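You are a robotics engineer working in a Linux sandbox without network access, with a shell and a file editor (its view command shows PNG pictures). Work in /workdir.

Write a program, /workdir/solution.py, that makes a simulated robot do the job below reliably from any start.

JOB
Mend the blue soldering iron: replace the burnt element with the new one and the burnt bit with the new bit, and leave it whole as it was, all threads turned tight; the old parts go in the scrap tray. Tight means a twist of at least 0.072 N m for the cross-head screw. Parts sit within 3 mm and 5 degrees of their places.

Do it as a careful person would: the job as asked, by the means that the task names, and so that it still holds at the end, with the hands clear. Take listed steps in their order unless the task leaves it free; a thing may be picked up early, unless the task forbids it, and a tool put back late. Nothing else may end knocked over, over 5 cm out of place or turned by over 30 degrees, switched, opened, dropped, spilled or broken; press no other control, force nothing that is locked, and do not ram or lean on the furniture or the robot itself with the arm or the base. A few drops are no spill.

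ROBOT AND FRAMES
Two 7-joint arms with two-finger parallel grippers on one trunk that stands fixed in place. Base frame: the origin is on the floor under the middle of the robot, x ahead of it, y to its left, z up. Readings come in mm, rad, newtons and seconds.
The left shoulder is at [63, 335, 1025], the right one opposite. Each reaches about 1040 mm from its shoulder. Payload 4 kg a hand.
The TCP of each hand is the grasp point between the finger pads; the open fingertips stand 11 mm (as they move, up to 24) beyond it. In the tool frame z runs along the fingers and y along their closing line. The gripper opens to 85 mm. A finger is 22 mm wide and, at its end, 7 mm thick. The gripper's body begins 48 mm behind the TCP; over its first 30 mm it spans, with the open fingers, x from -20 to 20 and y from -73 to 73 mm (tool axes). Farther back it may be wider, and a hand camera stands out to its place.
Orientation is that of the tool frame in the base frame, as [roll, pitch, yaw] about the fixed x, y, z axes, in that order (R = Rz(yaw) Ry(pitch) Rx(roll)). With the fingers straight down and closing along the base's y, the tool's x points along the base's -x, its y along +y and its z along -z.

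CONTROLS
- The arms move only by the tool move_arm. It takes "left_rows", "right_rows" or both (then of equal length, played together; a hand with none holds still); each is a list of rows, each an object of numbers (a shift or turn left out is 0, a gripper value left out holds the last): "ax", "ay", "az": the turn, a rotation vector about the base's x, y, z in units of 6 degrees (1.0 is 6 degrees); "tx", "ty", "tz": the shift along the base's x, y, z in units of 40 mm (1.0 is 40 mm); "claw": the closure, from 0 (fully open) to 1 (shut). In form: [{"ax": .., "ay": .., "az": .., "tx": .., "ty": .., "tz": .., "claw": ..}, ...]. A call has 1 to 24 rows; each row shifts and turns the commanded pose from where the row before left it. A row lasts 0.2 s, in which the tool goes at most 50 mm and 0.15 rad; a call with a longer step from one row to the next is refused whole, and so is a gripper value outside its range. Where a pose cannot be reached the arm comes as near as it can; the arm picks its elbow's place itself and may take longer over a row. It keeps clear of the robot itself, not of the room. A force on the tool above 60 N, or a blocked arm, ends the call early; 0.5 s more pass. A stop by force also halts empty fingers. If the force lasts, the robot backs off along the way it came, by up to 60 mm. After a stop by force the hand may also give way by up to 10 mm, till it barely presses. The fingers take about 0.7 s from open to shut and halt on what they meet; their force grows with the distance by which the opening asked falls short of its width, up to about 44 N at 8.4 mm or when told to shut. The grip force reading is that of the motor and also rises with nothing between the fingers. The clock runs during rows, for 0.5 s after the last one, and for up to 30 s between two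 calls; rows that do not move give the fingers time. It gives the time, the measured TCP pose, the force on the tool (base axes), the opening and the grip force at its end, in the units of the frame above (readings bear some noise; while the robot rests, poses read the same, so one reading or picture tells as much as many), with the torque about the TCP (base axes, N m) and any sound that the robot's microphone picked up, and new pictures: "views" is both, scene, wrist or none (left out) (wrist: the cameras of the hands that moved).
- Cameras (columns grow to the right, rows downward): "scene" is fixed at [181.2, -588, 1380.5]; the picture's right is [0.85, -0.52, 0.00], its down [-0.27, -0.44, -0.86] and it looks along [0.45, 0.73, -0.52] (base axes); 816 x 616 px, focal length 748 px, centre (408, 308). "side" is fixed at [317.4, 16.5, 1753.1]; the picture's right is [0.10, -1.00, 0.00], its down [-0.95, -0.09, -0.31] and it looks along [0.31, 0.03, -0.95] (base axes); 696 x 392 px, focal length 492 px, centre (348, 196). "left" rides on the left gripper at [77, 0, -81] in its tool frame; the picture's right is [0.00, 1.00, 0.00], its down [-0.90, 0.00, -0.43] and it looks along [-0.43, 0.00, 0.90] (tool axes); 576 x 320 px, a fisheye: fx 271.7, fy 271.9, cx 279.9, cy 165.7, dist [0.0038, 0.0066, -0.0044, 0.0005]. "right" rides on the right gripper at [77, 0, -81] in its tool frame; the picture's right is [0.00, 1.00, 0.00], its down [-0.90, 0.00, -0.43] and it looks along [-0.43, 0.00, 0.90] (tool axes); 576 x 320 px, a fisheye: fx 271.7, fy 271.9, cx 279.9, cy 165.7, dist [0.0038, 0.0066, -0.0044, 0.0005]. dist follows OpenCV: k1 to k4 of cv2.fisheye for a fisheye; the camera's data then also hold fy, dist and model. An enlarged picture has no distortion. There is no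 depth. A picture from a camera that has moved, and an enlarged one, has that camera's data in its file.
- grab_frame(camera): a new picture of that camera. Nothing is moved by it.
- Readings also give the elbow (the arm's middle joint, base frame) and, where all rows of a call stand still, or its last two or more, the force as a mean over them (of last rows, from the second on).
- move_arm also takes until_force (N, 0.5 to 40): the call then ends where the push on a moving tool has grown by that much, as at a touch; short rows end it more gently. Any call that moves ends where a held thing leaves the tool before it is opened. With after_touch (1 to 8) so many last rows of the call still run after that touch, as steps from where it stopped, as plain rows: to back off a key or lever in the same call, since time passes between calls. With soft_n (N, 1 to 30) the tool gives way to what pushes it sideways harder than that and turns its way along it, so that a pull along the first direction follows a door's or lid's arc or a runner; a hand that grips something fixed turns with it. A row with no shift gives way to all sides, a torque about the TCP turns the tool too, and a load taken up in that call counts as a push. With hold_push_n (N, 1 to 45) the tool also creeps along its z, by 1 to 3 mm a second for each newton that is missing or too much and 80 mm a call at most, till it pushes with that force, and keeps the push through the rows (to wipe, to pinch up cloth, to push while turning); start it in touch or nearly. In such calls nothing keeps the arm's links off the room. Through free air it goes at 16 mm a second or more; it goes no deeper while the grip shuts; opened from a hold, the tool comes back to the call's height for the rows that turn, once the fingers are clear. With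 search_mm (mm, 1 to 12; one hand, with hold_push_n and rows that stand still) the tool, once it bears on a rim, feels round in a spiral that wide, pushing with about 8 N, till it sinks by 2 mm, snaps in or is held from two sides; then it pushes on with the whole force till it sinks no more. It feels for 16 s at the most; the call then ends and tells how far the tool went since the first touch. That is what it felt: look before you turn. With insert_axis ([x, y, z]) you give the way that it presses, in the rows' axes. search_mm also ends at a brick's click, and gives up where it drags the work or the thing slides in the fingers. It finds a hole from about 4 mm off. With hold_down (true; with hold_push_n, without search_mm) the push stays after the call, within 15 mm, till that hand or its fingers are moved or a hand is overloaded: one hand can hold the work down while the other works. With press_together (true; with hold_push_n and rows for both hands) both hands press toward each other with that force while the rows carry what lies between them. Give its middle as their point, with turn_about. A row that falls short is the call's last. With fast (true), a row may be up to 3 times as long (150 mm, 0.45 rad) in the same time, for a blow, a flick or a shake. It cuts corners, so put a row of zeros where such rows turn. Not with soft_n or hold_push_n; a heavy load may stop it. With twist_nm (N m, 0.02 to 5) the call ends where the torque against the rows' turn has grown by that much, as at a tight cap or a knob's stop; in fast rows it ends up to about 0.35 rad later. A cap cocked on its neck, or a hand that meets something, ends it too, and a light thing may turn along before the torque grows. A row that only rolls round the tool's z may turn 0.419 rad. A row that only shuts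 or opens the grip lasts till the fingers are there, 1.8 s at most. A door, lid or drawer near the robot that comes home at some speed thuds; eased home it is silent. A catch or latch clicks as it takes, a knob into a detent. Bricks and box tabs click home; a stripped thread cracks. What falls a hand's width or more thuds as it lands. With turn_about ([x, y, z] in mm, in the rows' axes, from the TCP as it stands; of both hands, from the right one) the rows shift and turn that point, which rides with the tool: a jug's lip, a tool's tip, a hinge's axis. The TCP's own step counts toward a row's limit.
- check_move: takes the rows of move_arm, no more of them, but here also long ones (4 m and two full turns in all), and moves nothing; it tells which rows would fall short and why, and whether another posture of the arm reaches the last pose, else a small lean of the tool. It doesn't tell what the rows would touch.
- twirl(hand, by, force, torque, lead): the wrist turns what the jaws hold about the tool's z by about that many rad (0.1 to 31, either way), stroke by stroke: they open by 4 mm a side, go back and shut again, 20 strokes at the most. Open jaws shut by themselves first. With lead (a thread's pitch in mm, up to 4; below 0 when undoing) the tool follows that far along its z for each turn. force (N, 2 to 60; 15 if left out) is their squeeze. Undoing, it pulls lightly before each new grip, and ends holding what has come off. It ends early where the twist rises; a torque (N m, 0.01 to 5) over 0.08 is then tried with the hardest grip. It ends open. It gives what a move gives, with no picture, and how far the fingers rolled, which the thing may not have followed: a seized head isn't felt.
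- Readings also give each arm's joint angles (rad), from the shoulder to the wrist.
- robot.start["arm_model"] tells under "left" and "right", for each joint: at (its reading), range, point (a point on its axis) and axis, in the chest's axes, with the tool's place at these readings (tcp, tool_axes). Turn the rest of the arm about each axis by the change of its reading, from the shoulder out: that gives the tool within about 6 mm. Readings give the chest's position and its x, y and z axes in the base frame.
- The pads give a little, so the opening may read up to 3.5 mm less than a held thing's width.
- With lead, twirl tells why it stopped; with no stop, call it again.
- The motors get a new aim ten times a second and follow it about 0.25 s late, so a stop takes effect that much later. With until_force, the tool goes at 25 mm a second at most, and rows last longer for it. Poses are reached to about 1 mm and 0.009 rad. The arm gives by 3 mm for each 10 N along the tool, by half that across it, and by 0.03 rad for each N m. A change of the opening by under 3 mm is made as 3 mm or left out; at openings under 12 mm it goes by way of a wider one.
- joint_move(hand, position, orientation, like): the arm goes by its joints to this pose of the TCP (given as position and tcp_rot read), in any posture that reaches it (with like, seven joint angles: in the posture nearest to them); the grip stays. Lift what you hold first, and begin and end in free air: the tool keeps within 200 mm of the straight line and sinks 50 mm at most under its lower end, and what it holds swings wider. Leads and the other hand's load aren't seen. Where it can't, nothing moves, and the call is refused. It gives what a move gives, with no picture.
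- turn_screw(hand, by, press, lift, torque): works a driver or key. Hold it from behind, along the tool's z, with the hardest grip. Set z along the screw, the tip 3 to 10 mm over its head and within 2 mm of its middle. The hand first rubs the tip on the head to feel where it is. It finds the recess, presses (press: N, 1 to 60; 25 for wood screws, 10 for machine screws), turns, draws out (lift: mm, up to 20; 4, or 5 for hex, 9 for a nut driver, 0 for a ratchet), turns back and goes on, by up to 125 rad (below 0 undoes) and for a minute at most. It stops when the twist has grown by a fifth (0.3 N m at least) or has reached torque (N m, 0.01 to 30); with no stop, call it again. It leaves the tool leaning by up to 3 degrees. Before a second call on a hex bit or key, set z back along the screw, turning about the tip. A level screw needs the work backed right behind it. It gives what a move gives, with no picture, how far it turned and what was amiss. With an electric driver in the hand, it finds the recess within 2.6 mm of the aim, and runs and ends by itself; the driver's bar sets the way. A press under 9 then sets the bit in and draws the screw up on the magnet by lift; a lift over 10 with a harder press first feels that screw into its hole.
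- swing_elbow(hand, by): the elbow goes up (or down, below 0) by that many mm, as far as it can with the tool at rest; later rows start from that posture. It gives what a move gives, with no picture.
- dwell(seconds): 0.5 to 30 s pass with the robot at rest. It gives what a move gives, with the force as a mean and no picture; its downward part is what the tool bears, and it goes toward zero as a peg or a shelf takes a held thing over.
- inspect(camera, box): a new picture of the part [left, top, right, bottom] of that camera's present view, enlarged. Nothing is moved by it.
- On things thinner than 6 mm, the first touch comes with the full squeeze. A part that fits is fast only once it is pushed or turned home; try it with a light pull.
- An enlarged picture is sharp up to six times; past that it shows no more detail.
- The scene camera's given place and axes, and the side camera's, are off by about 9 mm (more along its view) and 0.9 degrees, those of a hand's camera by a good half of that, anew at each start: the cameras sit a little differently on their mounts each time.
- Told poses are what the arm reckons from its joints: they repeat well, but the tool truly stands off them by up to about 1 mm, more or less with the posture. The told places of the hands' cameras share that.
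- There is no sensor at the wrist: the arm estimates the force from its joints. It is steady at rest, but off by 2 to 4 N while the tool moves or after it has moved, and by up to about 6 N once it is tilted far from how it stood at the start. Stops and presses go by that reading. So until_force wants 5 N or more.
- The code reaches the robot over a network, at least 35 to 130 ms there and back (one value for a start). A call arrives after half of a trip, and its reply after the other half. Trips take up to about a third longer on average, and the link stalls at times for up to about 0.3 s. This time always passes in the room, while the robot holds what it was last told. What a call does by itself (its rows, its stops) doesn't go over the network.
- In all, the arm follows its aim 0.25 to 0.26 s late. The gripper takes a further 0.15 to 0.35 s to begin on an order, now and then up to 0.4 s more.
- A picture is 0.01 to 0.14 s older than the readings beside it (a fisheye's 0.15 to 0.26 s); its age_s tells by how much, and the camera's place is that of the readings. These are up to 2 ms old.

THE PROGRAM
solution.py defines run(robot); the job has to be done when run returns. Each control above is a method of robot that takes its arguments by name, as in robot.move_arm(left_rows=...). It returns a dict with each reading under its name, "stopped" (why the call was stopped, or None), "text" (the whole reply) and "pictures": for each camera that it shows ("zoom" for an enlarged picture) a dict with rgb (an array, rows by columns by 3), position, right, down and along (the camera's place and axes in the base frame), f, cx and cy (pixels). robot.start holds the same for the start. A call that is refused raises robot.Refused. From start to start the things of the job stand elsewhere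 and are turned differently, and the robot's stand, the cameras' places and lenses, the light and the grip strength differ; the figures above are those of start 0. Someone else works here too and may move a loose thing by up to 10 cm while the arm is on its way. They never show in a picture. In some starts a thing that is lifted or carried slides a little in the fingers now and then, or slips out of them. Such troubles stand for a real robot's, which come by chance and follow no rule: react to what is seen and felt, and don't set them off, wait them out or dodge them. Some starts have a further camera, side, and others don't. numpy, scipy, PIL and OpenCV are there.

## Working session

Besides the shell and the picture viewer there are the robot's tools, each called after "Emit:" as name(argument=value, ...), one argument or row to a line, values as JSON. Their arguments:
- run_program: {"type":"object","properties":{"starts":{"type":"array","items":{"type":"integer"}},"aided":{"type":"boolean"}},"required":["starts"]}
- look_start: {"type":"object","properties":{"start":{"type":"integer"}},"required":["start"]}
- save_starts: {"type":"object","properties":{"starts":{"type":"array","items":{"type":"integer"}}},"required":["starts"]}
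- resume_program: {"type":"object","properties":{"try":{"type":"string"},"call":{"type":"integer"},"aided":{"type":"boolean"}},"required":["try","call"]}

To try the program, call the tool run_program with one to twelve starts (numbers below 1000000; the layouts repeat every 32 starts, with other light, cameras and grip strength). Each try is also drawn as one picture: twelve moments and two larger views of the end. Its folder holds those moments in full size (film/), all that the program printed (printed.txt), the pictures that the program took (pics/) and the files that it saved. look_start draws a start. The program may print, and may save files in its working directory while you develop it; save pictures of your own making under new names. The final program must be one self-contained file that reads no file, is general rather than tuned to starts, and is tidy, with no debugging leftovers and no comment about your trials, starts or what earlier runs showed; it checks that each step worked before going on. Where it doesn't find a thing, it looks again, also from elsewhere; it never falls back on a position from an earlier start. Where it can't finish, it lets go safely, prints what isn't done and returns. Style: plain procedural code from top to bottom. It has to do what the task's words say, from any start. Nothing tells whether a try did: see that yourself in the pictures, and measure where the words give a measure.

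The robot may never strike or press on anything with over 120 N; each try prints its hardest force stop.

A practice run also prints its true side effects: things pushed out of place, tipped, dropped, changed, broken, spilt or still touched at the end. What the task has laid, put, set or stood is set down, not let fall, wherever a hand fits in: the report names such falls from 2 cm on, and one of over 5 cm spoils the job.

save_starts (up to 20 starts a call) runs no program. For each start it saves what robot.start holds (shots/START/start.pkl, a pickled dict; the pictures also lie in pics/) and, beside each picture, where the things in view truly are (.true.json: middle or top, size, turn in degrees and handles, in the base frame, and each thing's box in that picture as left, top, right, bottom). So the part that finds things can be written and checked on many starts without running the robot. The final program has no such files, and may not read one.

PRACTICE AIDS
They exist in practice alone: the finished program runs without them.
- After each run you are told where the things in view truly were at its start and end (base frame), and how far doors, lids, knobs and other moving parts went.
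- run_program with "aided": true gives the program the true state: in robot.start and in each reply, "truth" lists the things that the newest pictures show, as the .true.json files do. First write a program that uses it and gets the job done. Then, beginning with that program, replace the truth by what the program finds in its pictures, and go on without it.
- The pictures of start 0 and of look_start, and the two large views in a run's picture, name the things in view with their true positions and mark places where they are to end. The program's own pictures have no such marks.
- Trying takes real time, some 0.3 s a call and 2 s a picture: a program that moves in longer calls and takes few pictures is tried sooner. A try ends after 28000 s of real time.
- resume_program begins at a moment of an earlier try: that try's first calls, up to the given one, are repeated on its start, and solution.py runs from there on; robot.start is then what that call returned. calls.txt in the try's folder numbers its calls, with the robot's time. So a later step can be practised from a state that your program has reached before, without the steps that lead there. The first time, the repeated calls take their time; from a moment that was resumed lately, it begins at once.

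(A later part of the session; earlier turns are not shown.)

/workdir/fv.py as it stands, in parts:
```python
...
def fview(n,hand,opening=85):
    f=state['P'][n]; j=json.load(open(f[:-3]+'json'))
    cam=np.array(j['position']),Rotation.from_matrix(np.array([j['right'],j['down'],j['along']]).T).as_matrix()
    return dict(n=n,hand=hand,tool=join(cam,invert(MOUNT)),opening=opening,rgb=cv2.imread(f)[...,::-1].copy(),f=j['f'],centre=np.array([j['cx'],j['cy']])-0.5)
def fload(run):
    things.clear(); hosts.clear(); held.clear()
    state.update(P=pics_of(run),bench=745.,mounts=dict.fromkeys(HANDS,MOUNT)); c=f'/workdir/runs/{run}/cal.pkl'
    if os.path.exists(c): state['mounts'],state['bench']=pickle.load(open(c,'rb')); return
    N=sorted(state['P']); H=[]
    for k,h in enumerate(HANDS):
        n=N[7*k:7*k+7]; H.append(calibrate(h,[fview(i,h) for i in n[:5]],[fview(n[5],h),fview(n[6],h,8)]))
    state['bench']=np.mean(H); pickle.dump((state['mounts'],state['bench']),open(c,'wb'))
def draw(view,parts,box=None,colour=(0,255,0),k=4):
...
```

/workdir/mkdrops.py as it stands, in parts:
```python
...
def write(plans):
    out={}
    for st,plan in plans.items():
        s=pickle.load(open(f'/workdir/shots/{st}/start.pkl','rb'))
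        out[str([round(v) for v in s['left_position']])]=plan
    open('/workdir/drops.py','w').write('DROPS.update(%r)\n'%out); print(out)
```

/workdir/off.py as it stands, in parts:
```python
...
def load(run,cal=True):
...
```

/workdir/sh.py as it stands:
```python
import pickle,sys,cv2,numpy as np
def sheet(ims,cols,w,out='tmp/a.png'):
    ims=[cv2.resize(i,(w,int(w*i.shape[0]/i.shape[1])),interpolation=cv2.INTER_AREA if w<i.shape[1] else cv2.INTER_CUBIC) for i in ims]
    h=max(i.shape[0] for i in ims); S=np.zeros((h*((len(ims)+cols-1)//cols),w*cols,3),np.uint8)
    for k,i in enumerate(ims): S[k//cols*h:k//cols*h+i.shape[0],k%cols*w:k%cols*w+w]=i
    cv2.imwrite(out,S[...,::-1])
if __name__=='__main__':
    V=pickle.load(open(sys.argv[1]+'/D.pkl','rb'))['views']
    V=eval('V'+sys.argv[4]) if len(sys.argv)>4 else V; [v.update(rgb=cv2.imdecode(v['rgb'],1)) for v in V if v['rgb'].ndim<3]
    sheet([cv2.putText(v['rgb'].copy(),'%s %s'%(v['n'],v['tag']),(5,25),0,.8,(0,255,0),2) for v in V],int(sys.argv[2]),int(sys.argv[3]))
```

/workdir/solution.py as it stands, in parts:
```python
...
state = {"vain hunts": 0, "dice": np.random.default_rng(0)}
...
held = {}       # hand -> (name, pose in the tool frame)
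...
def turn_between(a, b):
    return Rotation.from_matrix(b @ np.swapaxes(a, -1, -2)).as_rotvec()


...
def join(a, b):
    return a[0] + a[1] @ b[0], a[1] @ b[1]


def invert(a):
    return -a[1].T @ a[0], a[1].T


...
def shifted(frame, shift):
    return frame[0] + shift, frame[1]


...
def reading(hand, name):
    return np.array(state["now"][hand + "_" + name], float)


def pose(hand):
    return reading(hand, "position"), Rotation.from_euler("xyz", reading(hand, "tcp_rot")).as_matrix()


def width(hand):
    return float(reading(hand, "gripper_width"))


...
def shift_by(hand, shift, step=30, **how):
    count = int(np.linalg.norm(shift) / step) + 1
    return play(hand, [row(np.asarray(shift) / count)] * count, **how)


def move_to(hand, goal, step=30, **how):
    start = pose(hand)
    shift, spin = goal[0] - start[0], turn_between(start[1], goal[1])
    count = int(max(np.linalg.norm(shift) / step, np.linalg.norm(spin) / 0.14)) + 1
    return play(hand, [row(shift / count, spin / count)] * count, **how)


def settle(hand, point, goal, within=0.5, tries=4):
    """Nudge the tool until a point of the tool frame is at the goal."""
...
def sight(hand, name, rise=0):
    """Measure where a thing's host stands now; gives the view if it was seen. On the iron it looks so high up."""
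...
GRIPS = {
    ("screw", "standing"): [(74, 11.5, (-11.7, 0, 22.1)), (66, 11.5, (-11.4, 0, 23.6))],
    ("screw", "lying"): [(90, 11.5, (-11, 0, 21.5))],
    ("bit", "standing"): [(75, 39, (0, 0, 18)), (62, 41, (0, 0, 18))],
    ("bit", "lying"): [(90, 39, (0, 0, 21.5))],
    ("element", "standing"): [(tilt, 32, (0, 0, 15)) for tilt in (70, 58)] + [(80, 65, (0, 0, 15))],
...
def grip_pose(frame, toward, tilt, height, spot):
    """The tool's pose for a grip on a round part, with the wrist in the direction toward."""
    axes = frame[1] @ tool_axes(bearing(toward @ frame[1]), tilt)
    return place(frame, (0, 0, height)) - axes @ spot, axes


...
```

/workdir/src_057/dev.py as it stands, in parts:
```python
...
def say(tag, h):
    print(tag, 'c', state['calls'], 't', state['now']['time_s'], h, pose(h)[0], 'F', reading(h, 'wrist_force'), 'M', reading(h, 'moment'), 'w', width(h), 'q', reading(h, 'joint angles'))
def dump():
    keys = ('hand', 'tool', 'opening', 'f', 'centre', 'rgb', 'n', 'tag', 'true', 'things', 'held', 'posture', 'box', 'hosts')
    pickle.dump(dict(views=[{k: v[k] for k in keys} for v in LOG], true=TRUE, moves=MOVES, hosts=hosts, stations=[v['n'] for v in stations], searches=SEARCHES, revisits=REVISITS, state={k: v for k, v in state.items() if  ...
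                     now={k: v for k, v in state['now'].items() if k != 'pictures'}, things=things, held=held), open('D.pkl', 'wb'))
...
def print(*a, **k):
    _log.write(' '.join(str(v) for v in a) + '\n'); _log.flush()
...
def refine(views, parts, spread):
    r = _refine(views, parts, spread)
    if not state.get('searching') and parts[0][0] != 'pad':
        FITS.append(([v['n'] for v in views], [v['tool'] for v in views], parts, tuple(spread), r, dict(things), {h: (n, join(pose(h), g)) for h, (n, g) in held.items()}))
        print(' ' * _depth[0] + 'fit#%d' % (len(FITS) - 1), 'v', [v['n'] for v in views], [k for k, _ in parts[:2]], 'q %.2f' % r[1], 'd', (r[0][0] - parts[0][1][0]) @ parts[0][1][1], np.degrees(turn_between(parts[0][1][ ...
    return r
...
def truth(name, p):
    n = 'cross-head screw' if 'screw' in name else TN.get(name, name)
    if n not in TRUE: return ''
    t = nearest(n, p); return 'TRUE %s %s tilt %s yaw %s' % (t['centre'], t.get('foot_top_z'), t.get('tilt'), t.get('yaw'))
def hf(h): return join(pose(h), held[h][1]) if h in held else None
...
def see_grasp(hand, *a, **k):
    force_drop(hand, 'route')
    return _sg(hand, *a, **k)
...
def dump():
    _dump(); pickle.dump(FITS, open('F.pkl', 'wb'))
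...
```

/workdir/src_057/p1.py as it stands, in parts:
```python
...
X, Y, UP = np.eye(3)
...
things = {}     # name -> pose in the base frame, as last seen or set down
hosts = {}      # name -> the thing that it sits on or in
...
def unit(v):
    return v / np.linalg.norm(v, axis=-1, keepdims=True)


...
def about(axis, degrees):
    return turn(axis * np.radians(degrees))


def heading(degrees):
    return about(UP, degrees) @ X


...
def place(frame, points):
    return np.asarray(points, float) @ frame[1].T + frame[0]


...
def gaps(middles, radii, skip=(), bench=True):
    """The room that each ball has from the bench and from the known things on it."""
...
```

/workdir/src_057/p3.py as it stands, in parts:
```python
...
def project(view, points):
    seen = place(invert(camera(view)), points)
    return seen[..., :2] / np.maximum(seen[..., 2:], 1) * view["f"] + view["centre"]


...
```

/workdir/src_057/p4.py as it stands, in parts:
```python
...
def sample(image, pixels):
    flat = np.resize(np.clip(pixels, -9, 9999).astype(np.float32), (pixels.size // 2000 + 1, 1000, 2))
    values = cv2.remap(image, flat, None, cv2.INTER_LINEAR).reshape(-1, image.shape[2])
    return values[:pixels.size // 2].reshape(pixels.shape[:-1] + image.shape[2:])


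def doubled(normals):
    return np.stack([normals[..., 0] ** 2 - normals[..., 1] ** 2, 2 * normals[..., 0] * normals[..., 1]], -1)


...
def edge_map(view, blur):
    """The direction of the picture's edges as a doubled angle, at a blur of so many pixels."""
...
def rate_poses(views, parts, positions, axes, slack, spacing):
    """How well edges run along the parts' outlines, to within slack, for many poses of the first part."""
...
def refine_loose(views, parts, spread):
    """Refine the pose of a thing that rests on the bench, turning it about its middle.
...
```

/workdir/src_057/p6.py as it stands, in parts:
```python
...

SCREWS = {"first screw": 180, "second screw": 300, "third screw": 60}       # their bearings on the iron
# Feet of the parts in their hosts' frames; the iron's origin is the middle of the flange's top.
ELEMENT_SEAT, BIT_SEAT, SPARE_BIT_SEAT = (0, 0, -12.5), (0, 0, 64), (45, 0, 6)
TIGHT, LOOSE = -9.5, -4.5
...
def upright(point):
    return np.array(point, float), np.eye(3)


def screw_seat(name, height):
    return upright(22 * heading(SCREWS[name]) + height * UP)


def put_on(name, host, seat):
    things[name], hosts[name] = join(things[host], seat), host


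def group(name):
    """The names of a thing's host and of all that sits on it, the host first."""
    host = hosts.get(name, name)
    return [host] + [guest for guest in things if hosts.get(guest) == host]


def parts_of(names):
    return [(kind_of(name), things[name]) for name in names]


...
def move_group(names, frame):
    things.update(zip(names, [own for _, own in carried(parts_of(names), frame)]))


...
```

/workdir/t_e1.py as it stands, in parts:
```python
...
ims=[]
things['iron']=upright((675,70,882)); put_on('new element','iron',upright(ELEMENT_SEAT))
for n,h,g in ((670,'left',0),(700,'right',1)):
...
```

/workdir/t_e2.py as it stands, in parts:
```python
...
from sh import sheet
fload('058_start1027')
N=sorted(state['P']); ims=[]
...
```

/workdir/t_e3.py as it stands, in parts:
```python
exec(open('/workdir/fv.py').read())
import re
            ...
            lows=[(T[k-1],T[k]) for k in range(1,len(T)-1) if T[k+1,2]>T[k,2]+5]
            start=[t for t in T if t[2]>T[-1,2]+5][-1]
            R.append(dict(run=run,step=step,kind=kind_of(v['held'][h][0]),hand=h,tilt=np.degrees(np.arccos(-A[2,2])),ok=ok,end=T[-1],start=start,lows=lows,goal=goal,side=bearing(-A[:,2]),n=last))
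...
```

```bash
cd /workdir && sed -i 's/start=\[t for t in T if t\[2\]>T\[-1,2\]+5\]\[-1\]/start=([T[-1]]+[t for t in T if t[2]>T[-1,2]+5])[-1]/' t_e3.py && python t_e3.py
```

```text
3 screw left 3 mean [ 0.33  0.03 -0.83] sd [0.08 0.29 1.31] misses [0, 0, 0]
3 screw right 16 mean [ 0.4  -0.01 -0.85] sd [0.57 0.3  0.5 ] misses [1, 0, 0, 0, 0, 0, 0, 0, 1, 0, 0, 0, 0, 0, 0, 0]
4 screw right 21 mean [ 0.05 -0.01 -0.41] sd [0.34 0.35 0.51] misses [0, 0, 0, 0, 0, 0, 0, 0, 0, 0, 0, 0, 0, 0, 0, 0, 0, 0, 0, 0, 0]
5 screw left 20 mean [ 0.34  0.09 -0.3 ] sd [0.51 0.29 0.55] misses [0, 0, 0, 0, 0, 0, 0, 0, 0, 0, 0, 0, 0, 0, 0, 0, 0, 0, 0, 0]
7 element left 13 mean [0.8  0.12 0.02] sd [0.48 0.33 1.42] misses [0, 0, 0, 0, 0, 0, 0, 0, 0, 0, 0, 0, 0]
7 element right 7 mean [ 0.48  0.09 -1.08] sd [0.2  0.41 0.39] misses [0, 0, 0, 0, 0, 0, 0]
8 screw left 15 mean [-0.1   0.25 -0.26] sd [1.01 0.37 0.71] misses [1, 0, 0, 0, 0, 4, 0, 0, 0, 0, 0, 0, 0, 0, 0]
9 screw right 15 mean [-0.45  0.12  0.23] sd [0.67 0.35 0.81] misses [0, 0, 0, 0, 0, 2, 0, 0, 0, 0, 2, 2, 2, 0, 2]
10 screw left 8 mean [-0.13  0.1  -0.19] sd [0.69 0.38 0.57] misses [0, 2, 0, 0, 0, 0, 0, 0]
10 screw right 6 mean [-0.19 -0.02  0.2 ] sd [0.63 0.33 1.3 ] misses [2, 2, 0, 0, 0, 0]
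11 screw left 1 mean [-1.53 -0.46  0.28] sd [0. 0. 0.] misses [2]
12 bit left 10 mean [ 0.02 -0.15  0.24] sd [0.42 0.45 1.2 ] misses [0, 0, 0, 0, 0, 0, 1, 0, 0, 0]
12 bit right 1 mean [-1.49  0.2   1.1 ] sd [0. 0. 0.] misses [2]
027_start3 8 left 72 79 [687.1  91.7 877.3] True [ 0.7 -0.1] [1.3 0.5 0.2] [(0.0, -0.0, 3.0)]
027_start3 9 right 73 -80 [686.   48.9 877.8] True [-0.3 -0. ] [0.2 0.2 0.5] []
027_start3 10 right 74 179 [653.1  70.4 878.8] True [-1.1 -0.2] [-0.8 -0.1 -0.9] [(0.3, -0.1, 4.3), (1.7, 0.3, 4.4)]
028_start0 9 right 74 -71 [633.5 102.7 892.7] False [ 0.6 -1.2] [ 0.6 -1.2 14.6] [(0.1, 0.0, -10.2), (2.1, -0.3, -9.8), (-0.3, 0.0, -12.4), (0.3, 1.3, -12.6), (1.2, -1.4, -10.1), (1.4, -1.3, -0.8)]
028_start0 9 right 72 -72 [634.3 100.5 877.2] True [-0.1  0.3] [ 0.3  0.2 -0.4] []
028_start0 10 right 74 177 [603.4 120.6 876.8] True [-0.8 -0.6] [-0.9  0.4  1. ] [(0.2, -0.1, 6.1), (2.0, -0.1, 6.4)]
028_start1 9 right 73 -63 [585.4 100.5 878.1] True [0.1 0.1] [-0.1  0.5 -0.3] []
028_start2 9 right 73 -71 [635.4   1.8 877.7] True [ 0.  -0.6] [-0.2 -0.  -0.2] []
028_start5 9 right 73 -79 [635.7 -47.7 875.2] True [ 0.3 -0.1] [ 0.2 -0.4  0.9] []
030_start38 8 left 66 81 [685.1 136.8 876.3] True [-0.7 -1.1] [-3.  -1.   1.4] [(-0.3, -1.0, 3.8), (1.1, -0.2, 6.1), (-0.9, 0.1, 3.8), (-0.7, 1.0, 3.8)]
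030_start38 9 right 74 -80 [685.4 102.8 876.6] True [-1.4  0.5] [-1.4  0.5  0.5] [(0.2, -0.1, 5.7), (1.4, -0.0, 5.6)]
030_start38 10 left 74 -170 [655.3 121.3 876.6] True [-1.2  0.1] [-1.6  1.   1.1] [(-0.3, -0.2, 6.4), (1.3, -0.2, 6.1)]
030_start48 9 right 65 -72 [585.9 101.4 876.6] True [ 0.1 -0.2] [-0.8  0.2  0.5] []
031_start4 9 right 88 -90 [685.9  49.7 879.3] True [-0.2  0.3] [ 0.1  0.  -0.8] []
033_start26 9 right 65 -69 [586.7 -47.7 877.8] True [0.1 0.2] [-0.2  0.3  2.3] []
034_start3 9 right 90 -77 [685.6  51.9 878.4] True [-0.5  0.3] [ 0.5  0.  -1.1] []
034_start5 9 right 90 -77 [635.2 -49.3 878.7] True [-1.2 -0.1] [-1.1  0.5 -0.4] [(0.1, 0.2, 4.8), (1.1, 0.1, 4.8)]
053_start1010 9 right 73 -84 [585.9   1.5 878.1] True [-0.9  0.8] [-1.2 -0.1  0. ] [(0.4, -0.2, 5.4), (1.0, 0.1, 5.2)]
053_start1011 9 right 65 -65 [584.8   2.4 877.3] True [-1.2 -0.1] [-1.5  0.5  0.8] [(-0.3, -0.1, 6.2), (1.4, 0.2, 6.2)]
053_start25 9 right 73 -74 [635.7 -48.9 877.4] True [-0.3  0.2] [-0.3  0.1  0.2] []
053_start30 9 right 73 -83 [636.2  52.7 876.8] True [-1.2 -0.2] [-1.3 -0.8  0.9] [(-0.0, -0.0, 3.2), (0.5, -0.2, 3.1)]
```

```bash
cd /workdir && cat > t_e4.py <<'E'
exec(open('/workdir/fv.py').read())
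from sh import sheet
def search_flange(views):
    spots = [radius * heading(side) + 4.5 * UP for radius in range(12, 31) for side in range(0, 360, 3)]
    axes = np.tile([about(UP, yaw) @ about(Y, 90) for yaw in range(0, 360, 10)], (len(spots), 1, 1))
    positions = np.repeat(place(things["iron"], spots), 36, 0) - 9.5 * axes[:, :, 2]
    free = gaps(positions[:, None] + np.array([[2], [14]]) * axes[:, None, :, 2], np.array([0, 2]), ["iron"]).min(1) > 0
    positions, axes = positions[free], axes[free]
    score, found = rate_poses(views, [("screw", upright((0, 0, 0)))], positions, axes, 0.8, 2), []
    for _ in range(8):
        guess = positions[score.argmax()], axes[score.argmax()]
        score[np.linalg.norm(positions - guess[0], axis=1) < 4] = -1e9
        found.append(refine_loose(views, [("screw", guess)], (0.3, 1, 1, 5, 2, 0)))
    print(free.sum(),[round(f[1],2) for f in found])
    return max(found, key=lambda each: each[1])
ims=[]
fload('058_start1027')
for n,h,S in ((724,'right',1),(726,'right',1),(728,'right',1),(700,'right',1),(684,'left',1),(670,'left',0),(642,'right',0)):
    things.clear();hosts.clear()
    things['iron']=upright((675,70,881)); put_on('new element','iron',upright(ELEMENT_SEAT))
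    if S: put_on('third screw','iron',screw_seat('third screw',LOOSE))
    v=fview(n,h,17)
    f,q=refine([v],parts_of(group('iron')),(2,2,2,0,0,0.7)); move_group(group('iron'),f)
    t=time.time(); s,q=search_flange([v]); print(n,f[0],place(s,9.5*UP)-f[0],s[1][:,2],q,time.time()-t)
    ims.append(draw(v,[('screw',s)],box=(f[0],220),k=2))
sheet(ims,4,450)
E
python t_e4.py
```

```text
61135 [np.float64(0.27), np.float64(0.31), np.float64(0.34), np.float64(0.31), np.float64(0.17), np.float64(0.25), np.float64(0.09), np.float64(0.06)]
724 [675.6   69.7  881.78] [19.57 -1.13  4.51] [-0.99 -0.17 -0.  ] 0.3430551237857805 0.9891822338104248
61130 [np.float64(0.31), np.float64(0.31), np.float64(0.22), np.float64(0.09), np.float64(0.21), np.float64(0.13), np.float64(0.22), np.float64(0.1)]
726 [675.41  70.3  881.31] [19.17 -0.21  4.58] [-0.97 -0.23 -0.  ] 0.3109358860235986 1.0169472694396973
61131 [np.float64(0.3), np.float64(0.09), 0, np.float64(0.17), np.float64(0.31), 0, np.float64(0.26), np.float64(0.16)]
728 [675.34  69.95 881.69] [  0.27 -27.18   4.49] [ 0.98  0.19 -0.  ] 0.30531160627599097 0.9070546627044678
61127 [np.float64(0.17), np.float64(0.26), np.float64(0.15), np.float64(0.19), np.float64(0.16), np.float64(0.11), np.float64(0.13), np.float64(0.15)]
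700 [676.64  70.01 879.45] [11.2  21.48  4.49] [-0.1   0.99  0.  ] 0.25767191703699266 0.9317400455474854
61117 [np.float64(0.21), np.float64(0.19), np.float64(0.13), np.float64(0.17), np.float64(0.14), np.float64(0.1), np.float64(0.15), np.float64(0.24)]
684 [673.77  69.55 880.54] [20.06 13.05  4.5 ] [-0.17  0.99 -0.  ] 0.23696284649396573 0.9337599277496338
66228 [np.float64(0.21), np.float64(0.18), np.float64(0.14), np.float64(0.19), np.float64(0.13), np.float64(0.11), np.float64(0.2), np.float64(0.2)]
670 [673.51  70.02 880.82] [10.31 27.18  4.49] [ 0.78 -0.63 -0.  ] 0.21297872937545878 0.9519641399383545
66228 [np.float64(0.23), np.float64(0.16), np.float64(0.02), np.float64(0.12), np.float64(0.14), np.float64(0.16), 0, np.float64(0.07)]
642 [675.31  70.55 882.57] [-17.66   6.85   4.52] [ 0.87 -0.49 -0.  ] 0.22572866324154858 0.9144048690795898
```

View /workdir/tmp/a.png

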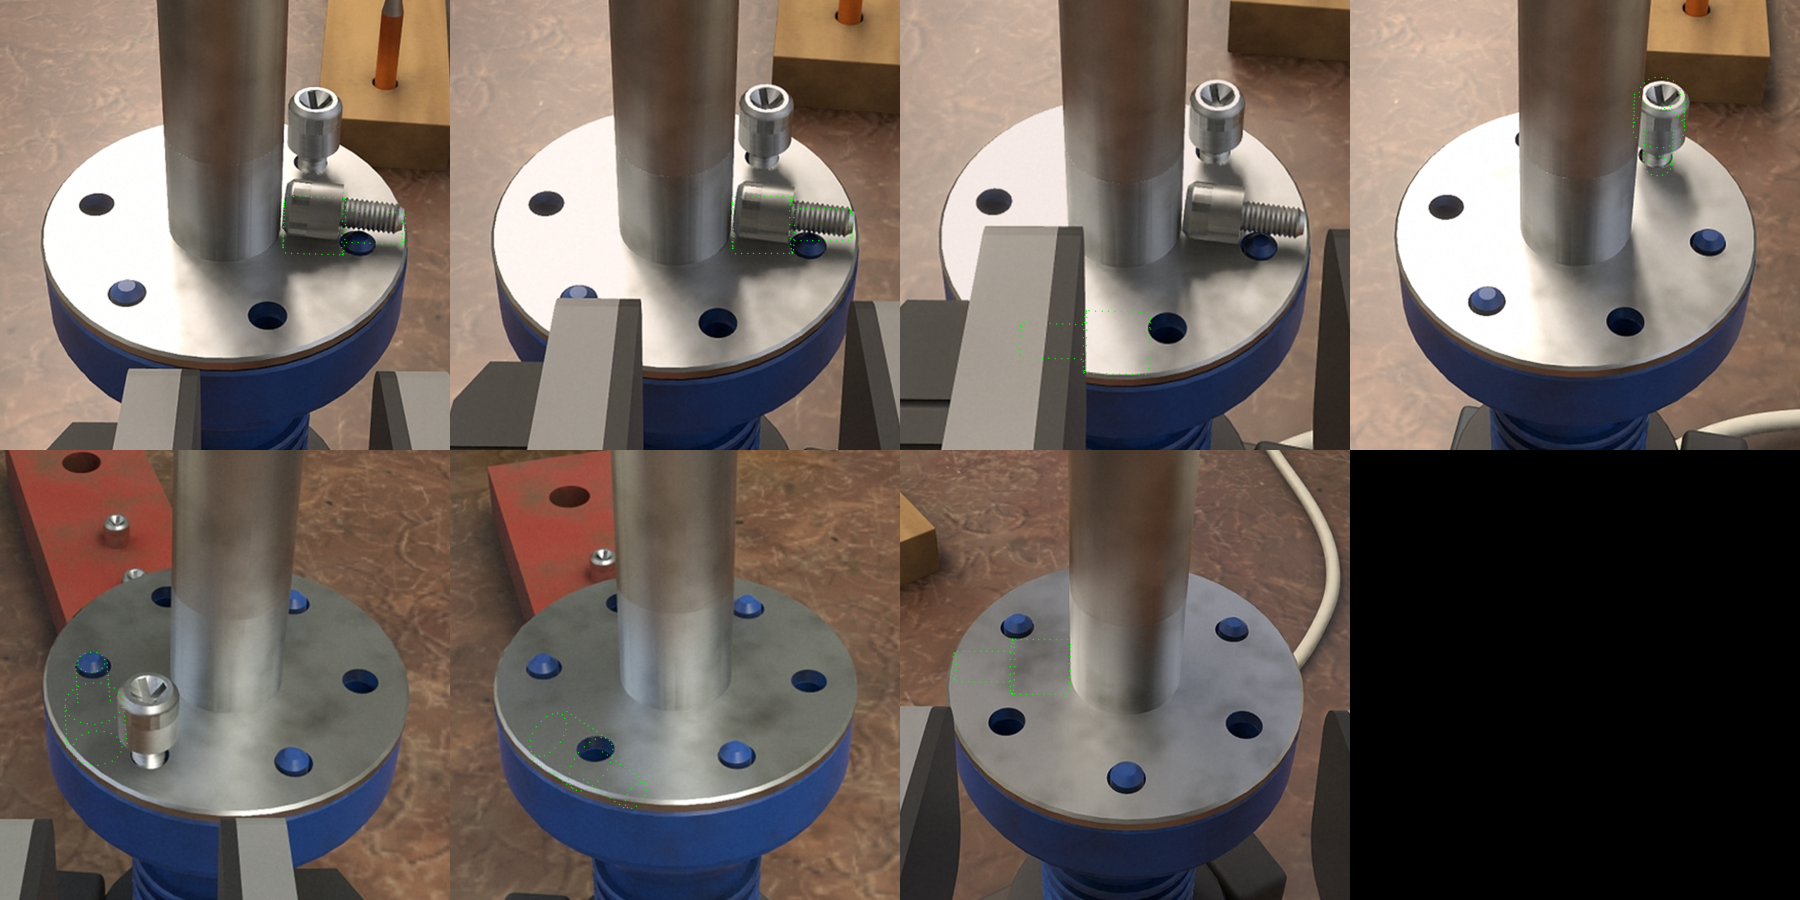

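```bash
cd /workdir && cat src/p8.py
```

```text
# ---------------------------------------------------------------- the driver

DRIVER_LENGTH = 204
STROKE_RISE = 0.6       # of a screw in one stroke of 270 degrees
BERTH = 8               # the tip comes down so far outside a screw, to keep off the element's tube
FREE = 5.05             # a screw that has risen so far is off its thread
undone = dict.fromkeys(SCREWS, 0)       # how far the strokes have raised each screw


def driver_grip(hand, frame):
    """The right hand takes the driver across its collar, the left one from behind."""
    if hand == "right":
        return grip_pose(frame, UP, *GRIPS["driver", "lying"][0])
    return join(spun(frame, bearing(UP @ frame[1])), upright((0, 0, 43)))


def pass_driver(giver):
    """Hand the driver over to the other hand."""
    taker = other_hand(giver)
    meeting = np.array([things["iron"][0][0] - 125, 30, state["bench"] + 220]), tool_axes(90, 88)
    park(taker)
    set_fingers(taker, 60)
    begin_route(giver, [[driver_grip(giver, meeting)]], width(giver))
    see_grasp(giver, spread=(2, 0.5, 2, 0.5, 2, 0.5))
    frame = join(pose(giver), held[giver][1])
    begin_route(taker, [[backed(driver_grip(taker, frame), 75)]], 60)
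    found, quality = refine([look(taker, place(frame, (0, 0, 70)), 90)], [("driver", frame)], (2, 2, 2, 0.7, 0.7, 0))
    frame = found if quality > 0.3 else frame
    tool = driver_grip(taker, frame)
    stopped = move_to(taker, tool, step=8, until_force=10)
    settle(taker, (0, 0, 0), tool[0], 0.8, 2)
    set_fingers(taker, 60 if stopped else 0)
    check_grip(giver)
    if not 20 < width(taker) < 38:
        set_fingers(taker, 60)
        move_to(taker, backed(tool, 75))
        raise Failed("the driver could not be handed over")
    held[taker] = "driver", join(invert(pose(taker)), frame)
    del held[giver]
    set_fingers(giver, 60)
    move_to(giver, backed(pose(giver), 75))
    check_grip(taker)


def driver_tip():
    return place(held["left"][1], DRIVER_LENGTH * UP)


def spin_driver(axis, degrees, rise=0, **how):
    """Turn the driver about its tip, rising by so much meanwhile; tell why that was stopped, if it was."""
    calls = 1 if how.get("fast") else 3
    count = int(abs(degrees) / 13) + 1
    rows = [row(axis * rise / count / calls, axis * np.radians(degrees) / count / calls)] * count + [row()] * 2
    for _ in range(calls):
        stopped = play("left", rows, turn_about=(pose("left")[1] @ driver_tip()).tolist(), **how)
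        if stopped:
            return stopped
    return ""


def berth(name):
    return BERTH * things["iron"][1] @ heading(SCREWS[name])


def take_stations(name, way):
    """The right hand goes to watch a screw from the side, the left one holds the driver high over it.

    The driver leans toward the shoulder as far as the arm's reach asks for. Gives the tool's axes for the work.
    """
    head, iron = place(join(things["iron"], screw_seat(name, LOOSE)), (0, 0, 19)), things["iron"][0]
    sides = [bearing(head - iron) + s * a for s in (-1, 1) for a in range(60, 121, 10)]
    watches = [[(head + 5 * UP - tool_axes(side, 78) @ (15, 0, 90), tool_axes(side, 78))] for side in sides]
    if rate_routes("right", watches, width("right"))[0].min() > 5:
        park("left")
    side = sides[begin_route("right", watches, width("right"))]
    inward = bearing(chain("left", reading("left", "joint angles")[None])[2][0, 1] - head)
    options, routes = [], []
    for lean, aside in [(0, 0), *itertools.product((2.5, 5, 7, 9, 11), (-25, 0, 25))]:
        hinge = heading(inward + 90 + aside)
        leant = about(hinge, lean)
        if np.linalg.norm((head + 80 * leant @ UP - iron)[:2]) < 15.5:
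            continue
        for roll in side + np.add.outer((90, 270), (-25, 0, 25)).ravel():
            turns = [leant @ tool_axes(roll + way * quarter, 0) for quarter in (0, 90, 180, 270)]
            poses = [(95 * UP + berth(name), about(hinge, 9) @ turns[0])] + [(15 * UP, axes) for axes in turns]
            routes.append([(head + offset - axes @ driver_tip(), axes) for offset, axes in poses])
            options.append((0.04 * lean ** 2, turns[0]))
    return options[begin_route("left", routes, width("left"), extra=np.array([cost for cost, _ in options]))][1]


def fit_tip(view, spread, slide=0):
    """Fit the held driver to a view of its tip. Edges would fit anywhere along the shaft, so its black end counts."""
    frame, quality = fit_grasp("left", view, spread, slide)
    pixels = project(view, place(frame, np.outer(range(DRIVER_LENGTH - 12, DRIVER_LENGTH, 2), UP)))
    black = sample(blurred(view, 2), pixels).mean(1) < 0.35 * view["rgb"].mean()
    return frame, quality + 0.3 * (black.mean() - 0.7)


def see_tip(view, spread):
    """Measure from the side how the driver lies between the fingers; tell whether its tip was seen."""
    near, wider = fit_tip(view, spread), 2.5 * np.array(spread)
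    slid = [fit_tip(view, np.r_[wider[:2], 1, wider[3:]], slide) for slide in range(-9, 10, 3)]
    far = max(fit_tip(view, wider), *slid, key=lambda each: each[1])
    frame, quality = far if far[1] > near[1] + 0.08 else near
    if quality > 0.3:
        held["left"] = "driver", join(invert(pose("left")), frame)
    return quality > 0.3


def watch(name, iron_seen, spread=(2.5, 0.05, 3, 0.02, 1.5, 0)):
    """See the driver's tip and the screw from the side; gives how high the screw stands over its tight place.

    iron_seen is where the right hand sees the iron; it ties that hand's view to the left hand's.
    """
    seat = join(things["iron"], screw_seat(name, TIGHT))
    feet = seat[0] + np.outer(np.arange(-1.5, 6.5, 0.1), UP)
    for _ in range(3):
        view = look("right", place(things[name], (0, 0, 32)), 48)
        view["tool"] = shifted(view["tool"], things["iron"][0] - iron_seen)
        score = rate_poses([view], [("head", seat)], feet, np.tile(seat[1], (len(feet), 1, 1)), 0.3, 0.7)
        peaks = score == maximum_filter1d(score, 21)
        score[rate_colour([view], feet + 19 * UP, "blue", 0.7) > 0] = 0     # a pin can look like the screw's recess
        fits = [refine([view], [("screw", (foot, seat[1]))], (0.6, 0.6, 0.1, 1.5, 1.5, 0)) for foot in feet[peaks]]
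        frame, quality = fits[np.argmax(score[peaks] * [quality for _, quality in fits])]
        if see_tip(view, spread) and quality > 0.1 and not hole_shows(view, name):
            things[name] = frame
            return (frame[0] - seat[0])[2]
        spread = 1.5 * np.array(spread)
    state["unseen"] = name
    raise Failed("the %s or the driver's tip is not seen" % name)


def driver_sits_well():
    position, axes = held["left"][1]
    grip = position + 43 * axes[:, 2]
    return abs(grip[0]) < 6 and -12 < grip[2] < 16 and axes[2, 2] > np.cos(np.radians(4))


def aim_driver(name, axes, way):
    """Bring the driver's tip over a screw and measure both from all sides; gives where the right hand sees the iron."""
    axis = -axes[:, 2]
    sight("left", "iron")
    beside = place(things[name], (0, 0, 19)) + 18 * axis + berth(name)
    if move_to("left", (beside - axes @ driver_tip(), axes), step=8, until_force=10):
        raise Failed("the driver has met something over the %s" % name)
    view = look("right", things["iron"][0] + 10 * UP, 48)
    seen, quality = refine([view], parts_of(group("iron")), (2, 2, 2, 0, 0, 0.3))
    if quality < 0.4 or not sight("left", "iron"):
        raise Failed("the iron is not seen")
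    watch(name, seen[0])
    shift_by("left", place(things[name], (0, 0, 19)) + 12 * axis - place(pose("left"), driver_tip()))
    first = things["iron"]
    spin_driver(axis, 180 * way, fast=True)
    if sight("left", "iron"):       # the camera's errors cancel between opposite sides
        move_group(group("iron"), ((first[0] + things["iron"][0]) / 2, first[1]))
    watch(name, seen[0])
    spin_driver(axis, -90 * way, fast=True)
    watch(name, seen[0], (0.05, 1, 0.05, 0.5, 0.02, 0))
    spin_driver(axis, -90 * way, fast=True)
    return seen[0]


def stroke(name, axis, way, threaded, **how):
    """One turn of the driver through 270 degrees; tell whether the twist against it stopped it.

    A screw that is off its thread rides up on a tip that bears on it sideways, so the tip is drawn out slowly.
    """
    head, start = place(things[name], (0, 0, 19)), pose("left")[1]
    shift_by("left", head + 5 * axis - place(pose("left"), driver_tip()))
    settle("left", driver_tip(), head + 2 * axis, 0.8, 3)
    play("left", [row(-4.5 * axis)] * 2 + [row()])
    stopped = spin_driver(axis, 270 * way, STROKE_RISE * way, **how)
    if threaded and not stopped and abs(driver_tip()[0]) > 1.2:     # straighten the driver in the fingers, on the screw
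        shift_by("left", np.clip(0.7 * driver_tip()[0], -3, 3) * pose("left")[1][:, 0])
    turned = (way * np.degrees(turn_between(start, pose("left")[1]) @ axis) + 30) % 360 - 30
    shift_by("left", 16 * axis, step=2)
    spin_driver(axis, -way * (turned if stopped else 270), fast=True)
    return "torque" in stopped


def work_screw(name, axes, way):
    """Make strokes until the screw is undone or tight; tell whether it is, or the driver has to be gripped anew."""
    axis, iron_seen, stops = -axes[:, 2], aim_driver(name, axes, way), 0
    undone[name] -= STROKE_RISE / 3     # the tip may make a quarter turn before it finds the recess
    for _ in range(25):
        height = watch(name, iron_seen)
        undone[name] = np.clip(undone[name], height - 1, height + 0.75)
        done = undone[name] > FREE if way > 0 else stops > 1 and height < 1.8
        if done or not driver_sits_well():
            return done
        if way > 0:
            threaded = undone[name] < 3.8
            guard = {} if threaded else {"twist_nm": 0.5}       # a screw that has come free can jam on the tip
            stroke(name, axis, way, threaded, fast=True, **guard)
            undone[name] += STROKE_RISE
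        else:
            stops = stops + 1 if stroke(name, axis, way, height < 4, fast=not stops, twist_nm=0.5) else 0
    raise Failed("the %s does not turn" % name)


def drive(name, way):
    """Undo (way 1) or tighten (way -1) a screw, beginning and ending high over it; tell whether that is done."""
    axes = take_stations(name, way)
    high = pose("left")
    if not see_grasp("left"):
        raise Failed("the driver is not seen in the hand")
    try:
        return driver_sits_well() and work_screw(name, axes, way)
    finally:
        move_to("left", high, step=10)


def put_driver_back():
    """Lay the driver where it lay at first, or where someone else has put it since, and see that it stays there."""
    def alike(a, b):
        ends = np.outer((0, DRIVER_LENGTH), UP)
        return np.linalg.norm(place(a, ends) - place(b, ends), axis=1).max() < 35

    first = state["first places"]["driver"]
    home = first if alike(first, homes["driver"]) else homes["driver"]
    park("left")
    deliver("right", None, [shifted(home, 6 * UP)])
    if confirm("right", "driver") and alike(things["driver"], home):
        del homes["driver"]
        park("right")


def drive_all(way, waiting):
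    """Fetch the driver, undo or tighten the screws in the list, striking them off, and put the driver back."""
    for _ in range(40):
        try:
            if not held and not waiting and "driver" not in homes:
                return
            if not held and "driver" not in things:
                hunt("driver")
            elif not held:
                take("driver", hands=["right"])
            elif "right" in held and not waiting:
                put_driver_back()
            elif "right" in held:
                pass_driver("right")
            elif not waiting or not driver_sits_well():
                pass_driver("left")
            elif drive(waiting[0], way):
                del waiting[0]
        except Dropped as lost:
            hunt(*lost.args)
    raise Failed("the work with the driver could not be finished")
```

```bash
cd /workdir && python - <<'E'
s=open('t_e4.py').read()
a=s.index('def search_flange'); b=s.index('ims=[]')
s=s[:a]+'''def rate_thread(view, positions, axes):
    """How clearly a view shows the stripes of a thread, for many poses of a lying screw."""
    points = positions[:, None] + [(-2, y, z) for y in (-1.2, 0, 1.2) for z in np.arange(1.5, 8.5, 0.7)] @ np.swapaxes(axes, 1, 2)
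    pixels = project(view, points)
    ridges = unit(project(view, points + axes[:, None, :, 1]) - pixels)
    return -(sample(edge_map(view, 1), pixels) * doubled(ridges)).sum(2).mean(1)


def search_flange(views):
    spots = [radius * heading(side) + 4.5 * UP for radius in range(12, 31) for side in range(0, 360, 2)]
    axes = np.tile([about(UP, yaw) @ about(Y, 90) for yaw in range(0, 360, 10)], (len(spots), 1, 1))
    positions = np.repeat(place(things["iron"], spots), 36, 0) - 9.5 * axes[:, :, 2]
    free = gaps(positions[:, None] + np.array([[2], [14]]) * axes[:, None, :, 2], np.array([0, 2]), ["iron"]).min(1) > 0
    positions, axes = positions[free], axes[free]
    outl = rate_poses(views, [("screw", upright((0, 0, 0)))], positions, axes, 0.6, 1.5)/len(views)/50
    thr=np.mean([rate_thread(v,positions,axes) for v in views],0)
    k=(outl+thr).argmax(); print('outl %.2f thr %.2f   max outl %.2f thr %.2f'%(outl[k],thr[k],outl.max(),thr.max()))
    return (positions[k],axes[k]),thr[k]
'''+s[b:]
open('t_e4.py','w').write(s)
E
python t_e4.py
```

```text
outl 0.68 thr 0.17   max outl 0.73 thr 0.49
724 [675.6   69.7  881.78] [18.91  1.87  4.5 ] [-1.  0.  0.] 0.16938191600219643 1.871338129043579
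outl 0.61 thr 0.22   max outl 0.66 thr 0.45
726 [675.41  70.3  881.31] [19.95  1.44  4.5 ] [-1.  0.  0.] 0.21826223834116001 1.610271692276001
outl 0.67 thr 0.17   max outl 0.67 thr 0.42
728 [675.34  69.95 881.69] [18.9  1.9  4.5] [-1.  0.  0.] 0.17223890289778016 1.634101390838623
outl 0.66 thr -0.05   max outl 0.66 thr 0.39
700 [676.64  70.01 879.45] [12.5  21.65  4.5 ] [-0.17  0.98  0.  ] -0.04846922208907753 1.715867042541504
outl 0.35 thr 0.10   max outl 0.40 thr 0.31
684 [673.77  69.55 880.54] [18.28 12.25  4.5 ] [0.98 0.17 0.  ] 0.1044308550072329 1.6543056964874268
outl 0.44 thr 0.07   max outl 0.44 thr 0.33
670 [673.51  70.02 880.82] [10.83 26.9   4.5 ] [ 0.77 -0.64  0.  ] 0.06920153468673286 1.7513375282287598
outl 0.32 thr 0.14   max outl 0.37 thr 0.33
642 [675.31  70.55 882.57] [-26.48 -11.82   4.5 ] [-0.34 -0.94  0.  ] 0.14346470883041118 1.7551581859588623
```

View /workdir/tmp/a.png

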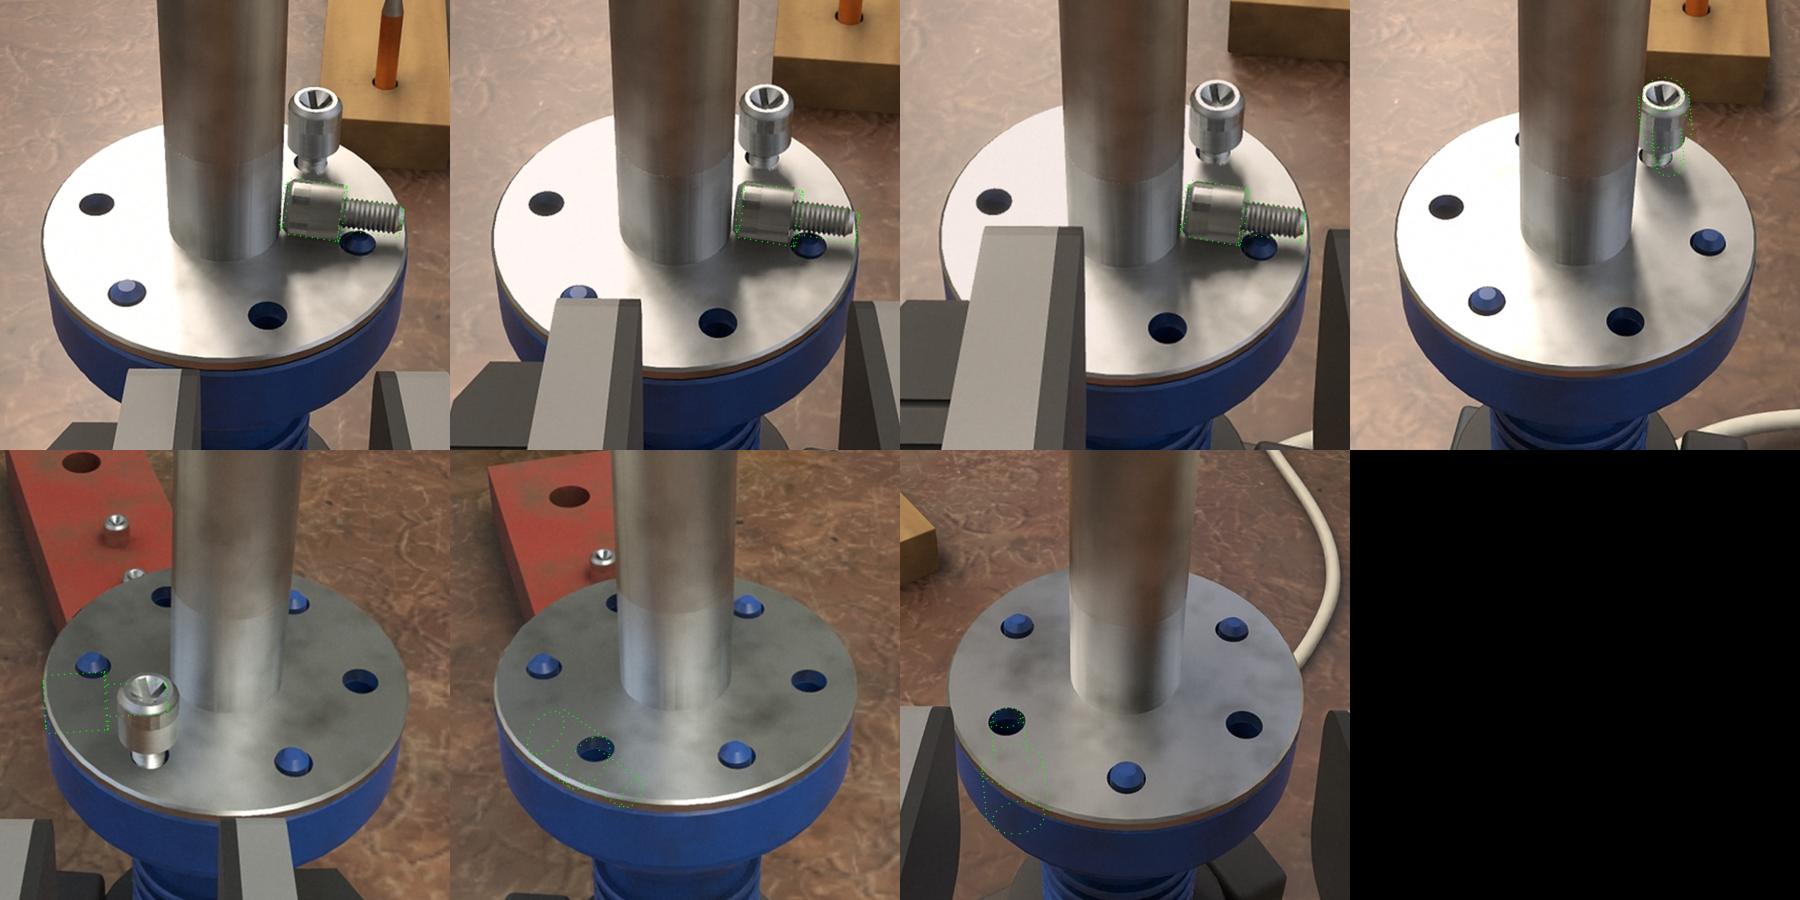

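```bash
cd /workdir && cat > exp_head.py <<'E'

def setup(robot):
    state.update(robot=robot, now=robot.start, calls=0, tag='9')
    state['mounts'], state['bench'] = pickle.load(open('/workdir/runs/058_start1027/cal.pkl', 'rb'))
    state['arms'] = robot.start.get('arm_model')
    things['iron'] = upright((675, 70, 881)); put_on('new element', 'iron', upright(ELEMENT_SEAT)); put_on('third screw', 'iron', screw_seat('third screw', LOOSE))
    s = upright((0, 0, 0)); held['right'] = 'second screw', join(invert(grip_pose(s, X, *GRIPS['screw', 'standing'][1])), s)
    h = 'right'; say('start', h)
    sight(h, 'iron'); see_grasp(h); print(things['iron'][0], held[h][1][0], truth('screw', hf(h)[0]), hf(h)[0], hf(h)[1][:, 2])
    goal = join(things['iron'], screw_seat('second screw', LOOSE))
    axes = pose(h)[1]; above = goal[0] - axes @ held[h][1][0] + 23.5 * UP, axes
    move_to(h, shifted(above, -70 * unit(axes[:, 2] * (1, 1, 0)))); move_to(h, above, until_force=10)
    return h, goal
def peek(h, tag):
    keep = held[h]; see_grasp(h); print(tag, 'grasp', held[h][1][0] - keep[1][0], np.degrees(turn_between(keep[1][1], held[h][1][1])), 'w', width(h), reading(h, 'gripper_force'), truth('screw', hf(h)[0]), 'est foot', join(pose(h), keep[1])[0]); held[h] = keep
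def land(hand, goal, ahead, aside, step, force=6, depth=4.5):
    foot, axes = held[hand][1][0], pose(hand)[1]
    B = np.array([unit(axes[:, 2] * (1, 1, 0)), axes[:, 1], UP])
    mouth = goal[0] + np.array([ahead, aside, depth]) @ B
    for height in (8, 5):
        shift_by(hand, mouth + height * UP - place(pose(hand), foot))
    settle(hand, foot, mouth + 2.5 * UP, 0.6, 3)
    a = B @ (place(pose(hand), foot) - goal[0]); f0 = reading(hand, 'wrist_force')
    shift_by(hand, -(depth + 6) * UP, step=step, until_force=force)
    b = B @ (place(pose(hand), foot) - goal[0])
    print('LAND', ahead, aside, step, force, 'from', a, 'to', b, 'dF', B @ (reading(hand, 'wrist_force') - f0), truth('screw', goal[0]))
    peek(hand, 'down')
    shift_by(hand, (depth - b[2] + 10) * UP, step=4)
    peek(hand, 'up')
def run(robot):
    import traceback
    try:
        h, goal = setup(robot); peek(h, 'above')
        for a in PLAN: land(h, goal, *a)
    except Exception: print(traceback.format_exc()[-1500:])
    dump()
E
cat src/p[1-9].py src/dev.py exp_head.py > solution.py; echo "PLAN=[(0,0,2),(1.3,0,2),(-1.3,0,2),(-1.3,1.3,2),(-1.3,-1.3,2)]" >> solution.py
```

```text
(no output)
```

Emit:
resume_program(
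  try="058_start1027",
  call=699,
  aided=true,
)

```text
start 1027: the program ran to its end; ended at 1495 s after 47 calls; force stops 0; side effects: big screw is still touched; picture: runs/059_start1027/film.png
truly, at the start (base frame, mm): new element middle [550.0, 232.0, 789.0], turned -80.0 degrees; new bit middle [683.0, 296.0, 777.0], turned -83.0 degrees; cross-head screw middle [686.0, 51.0, 882.0], turned -90.0 degrees; cross-head screw middle [653.0, 70.0, 882.0], turned -90.0 degrees; burnt element middle [675.0, 70.0, 918.0], turned -90.0 degrees; burnt bit middle [675.0, 70.0, 977.0], turned -90.0 degrees; iron scrap top [730.0, -316.0, 744.0], turned -81.0 degrees
truly, at the end (base frame, mm): new element middle [675.0, 70.0, 918.0], turned 150.0 degrees; new bit middle [683.0, 296.0, 777.0], turned -83.0 degrees; cross-head screw middle [685.0, 52.0, 899.0], turned -174.0 degrees; cross-head screw middle [686.0, 89.0, 887.0], turned -157.0 degrees; burnt element middle [733.0, -329.0, 764.0], turned -122.0 degrees; burnt bit middle [725.0, -281.0, 748.0], turned 99.0 degrees; iron scrap top [731.0, -315.0, 744.0], turned -81.0 degrees; screw block middle [717.0, -123.0, 751.0], turned -70.0 degrees; cross screwdriver middle [538.0, -126.0, 755.0], turned 64.0 degrees; white mains cord middle [842.0, 242.0, 745.0]; leaflet middle [1015.0, -36.0, 873.0], turned -90.0 degrees; spares block middle [678.0, 341.0, 751.0], turned -83.0 degrees; scrap tray middle [731.0, -315.0, 752.0], turned -81.0 degrees
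```

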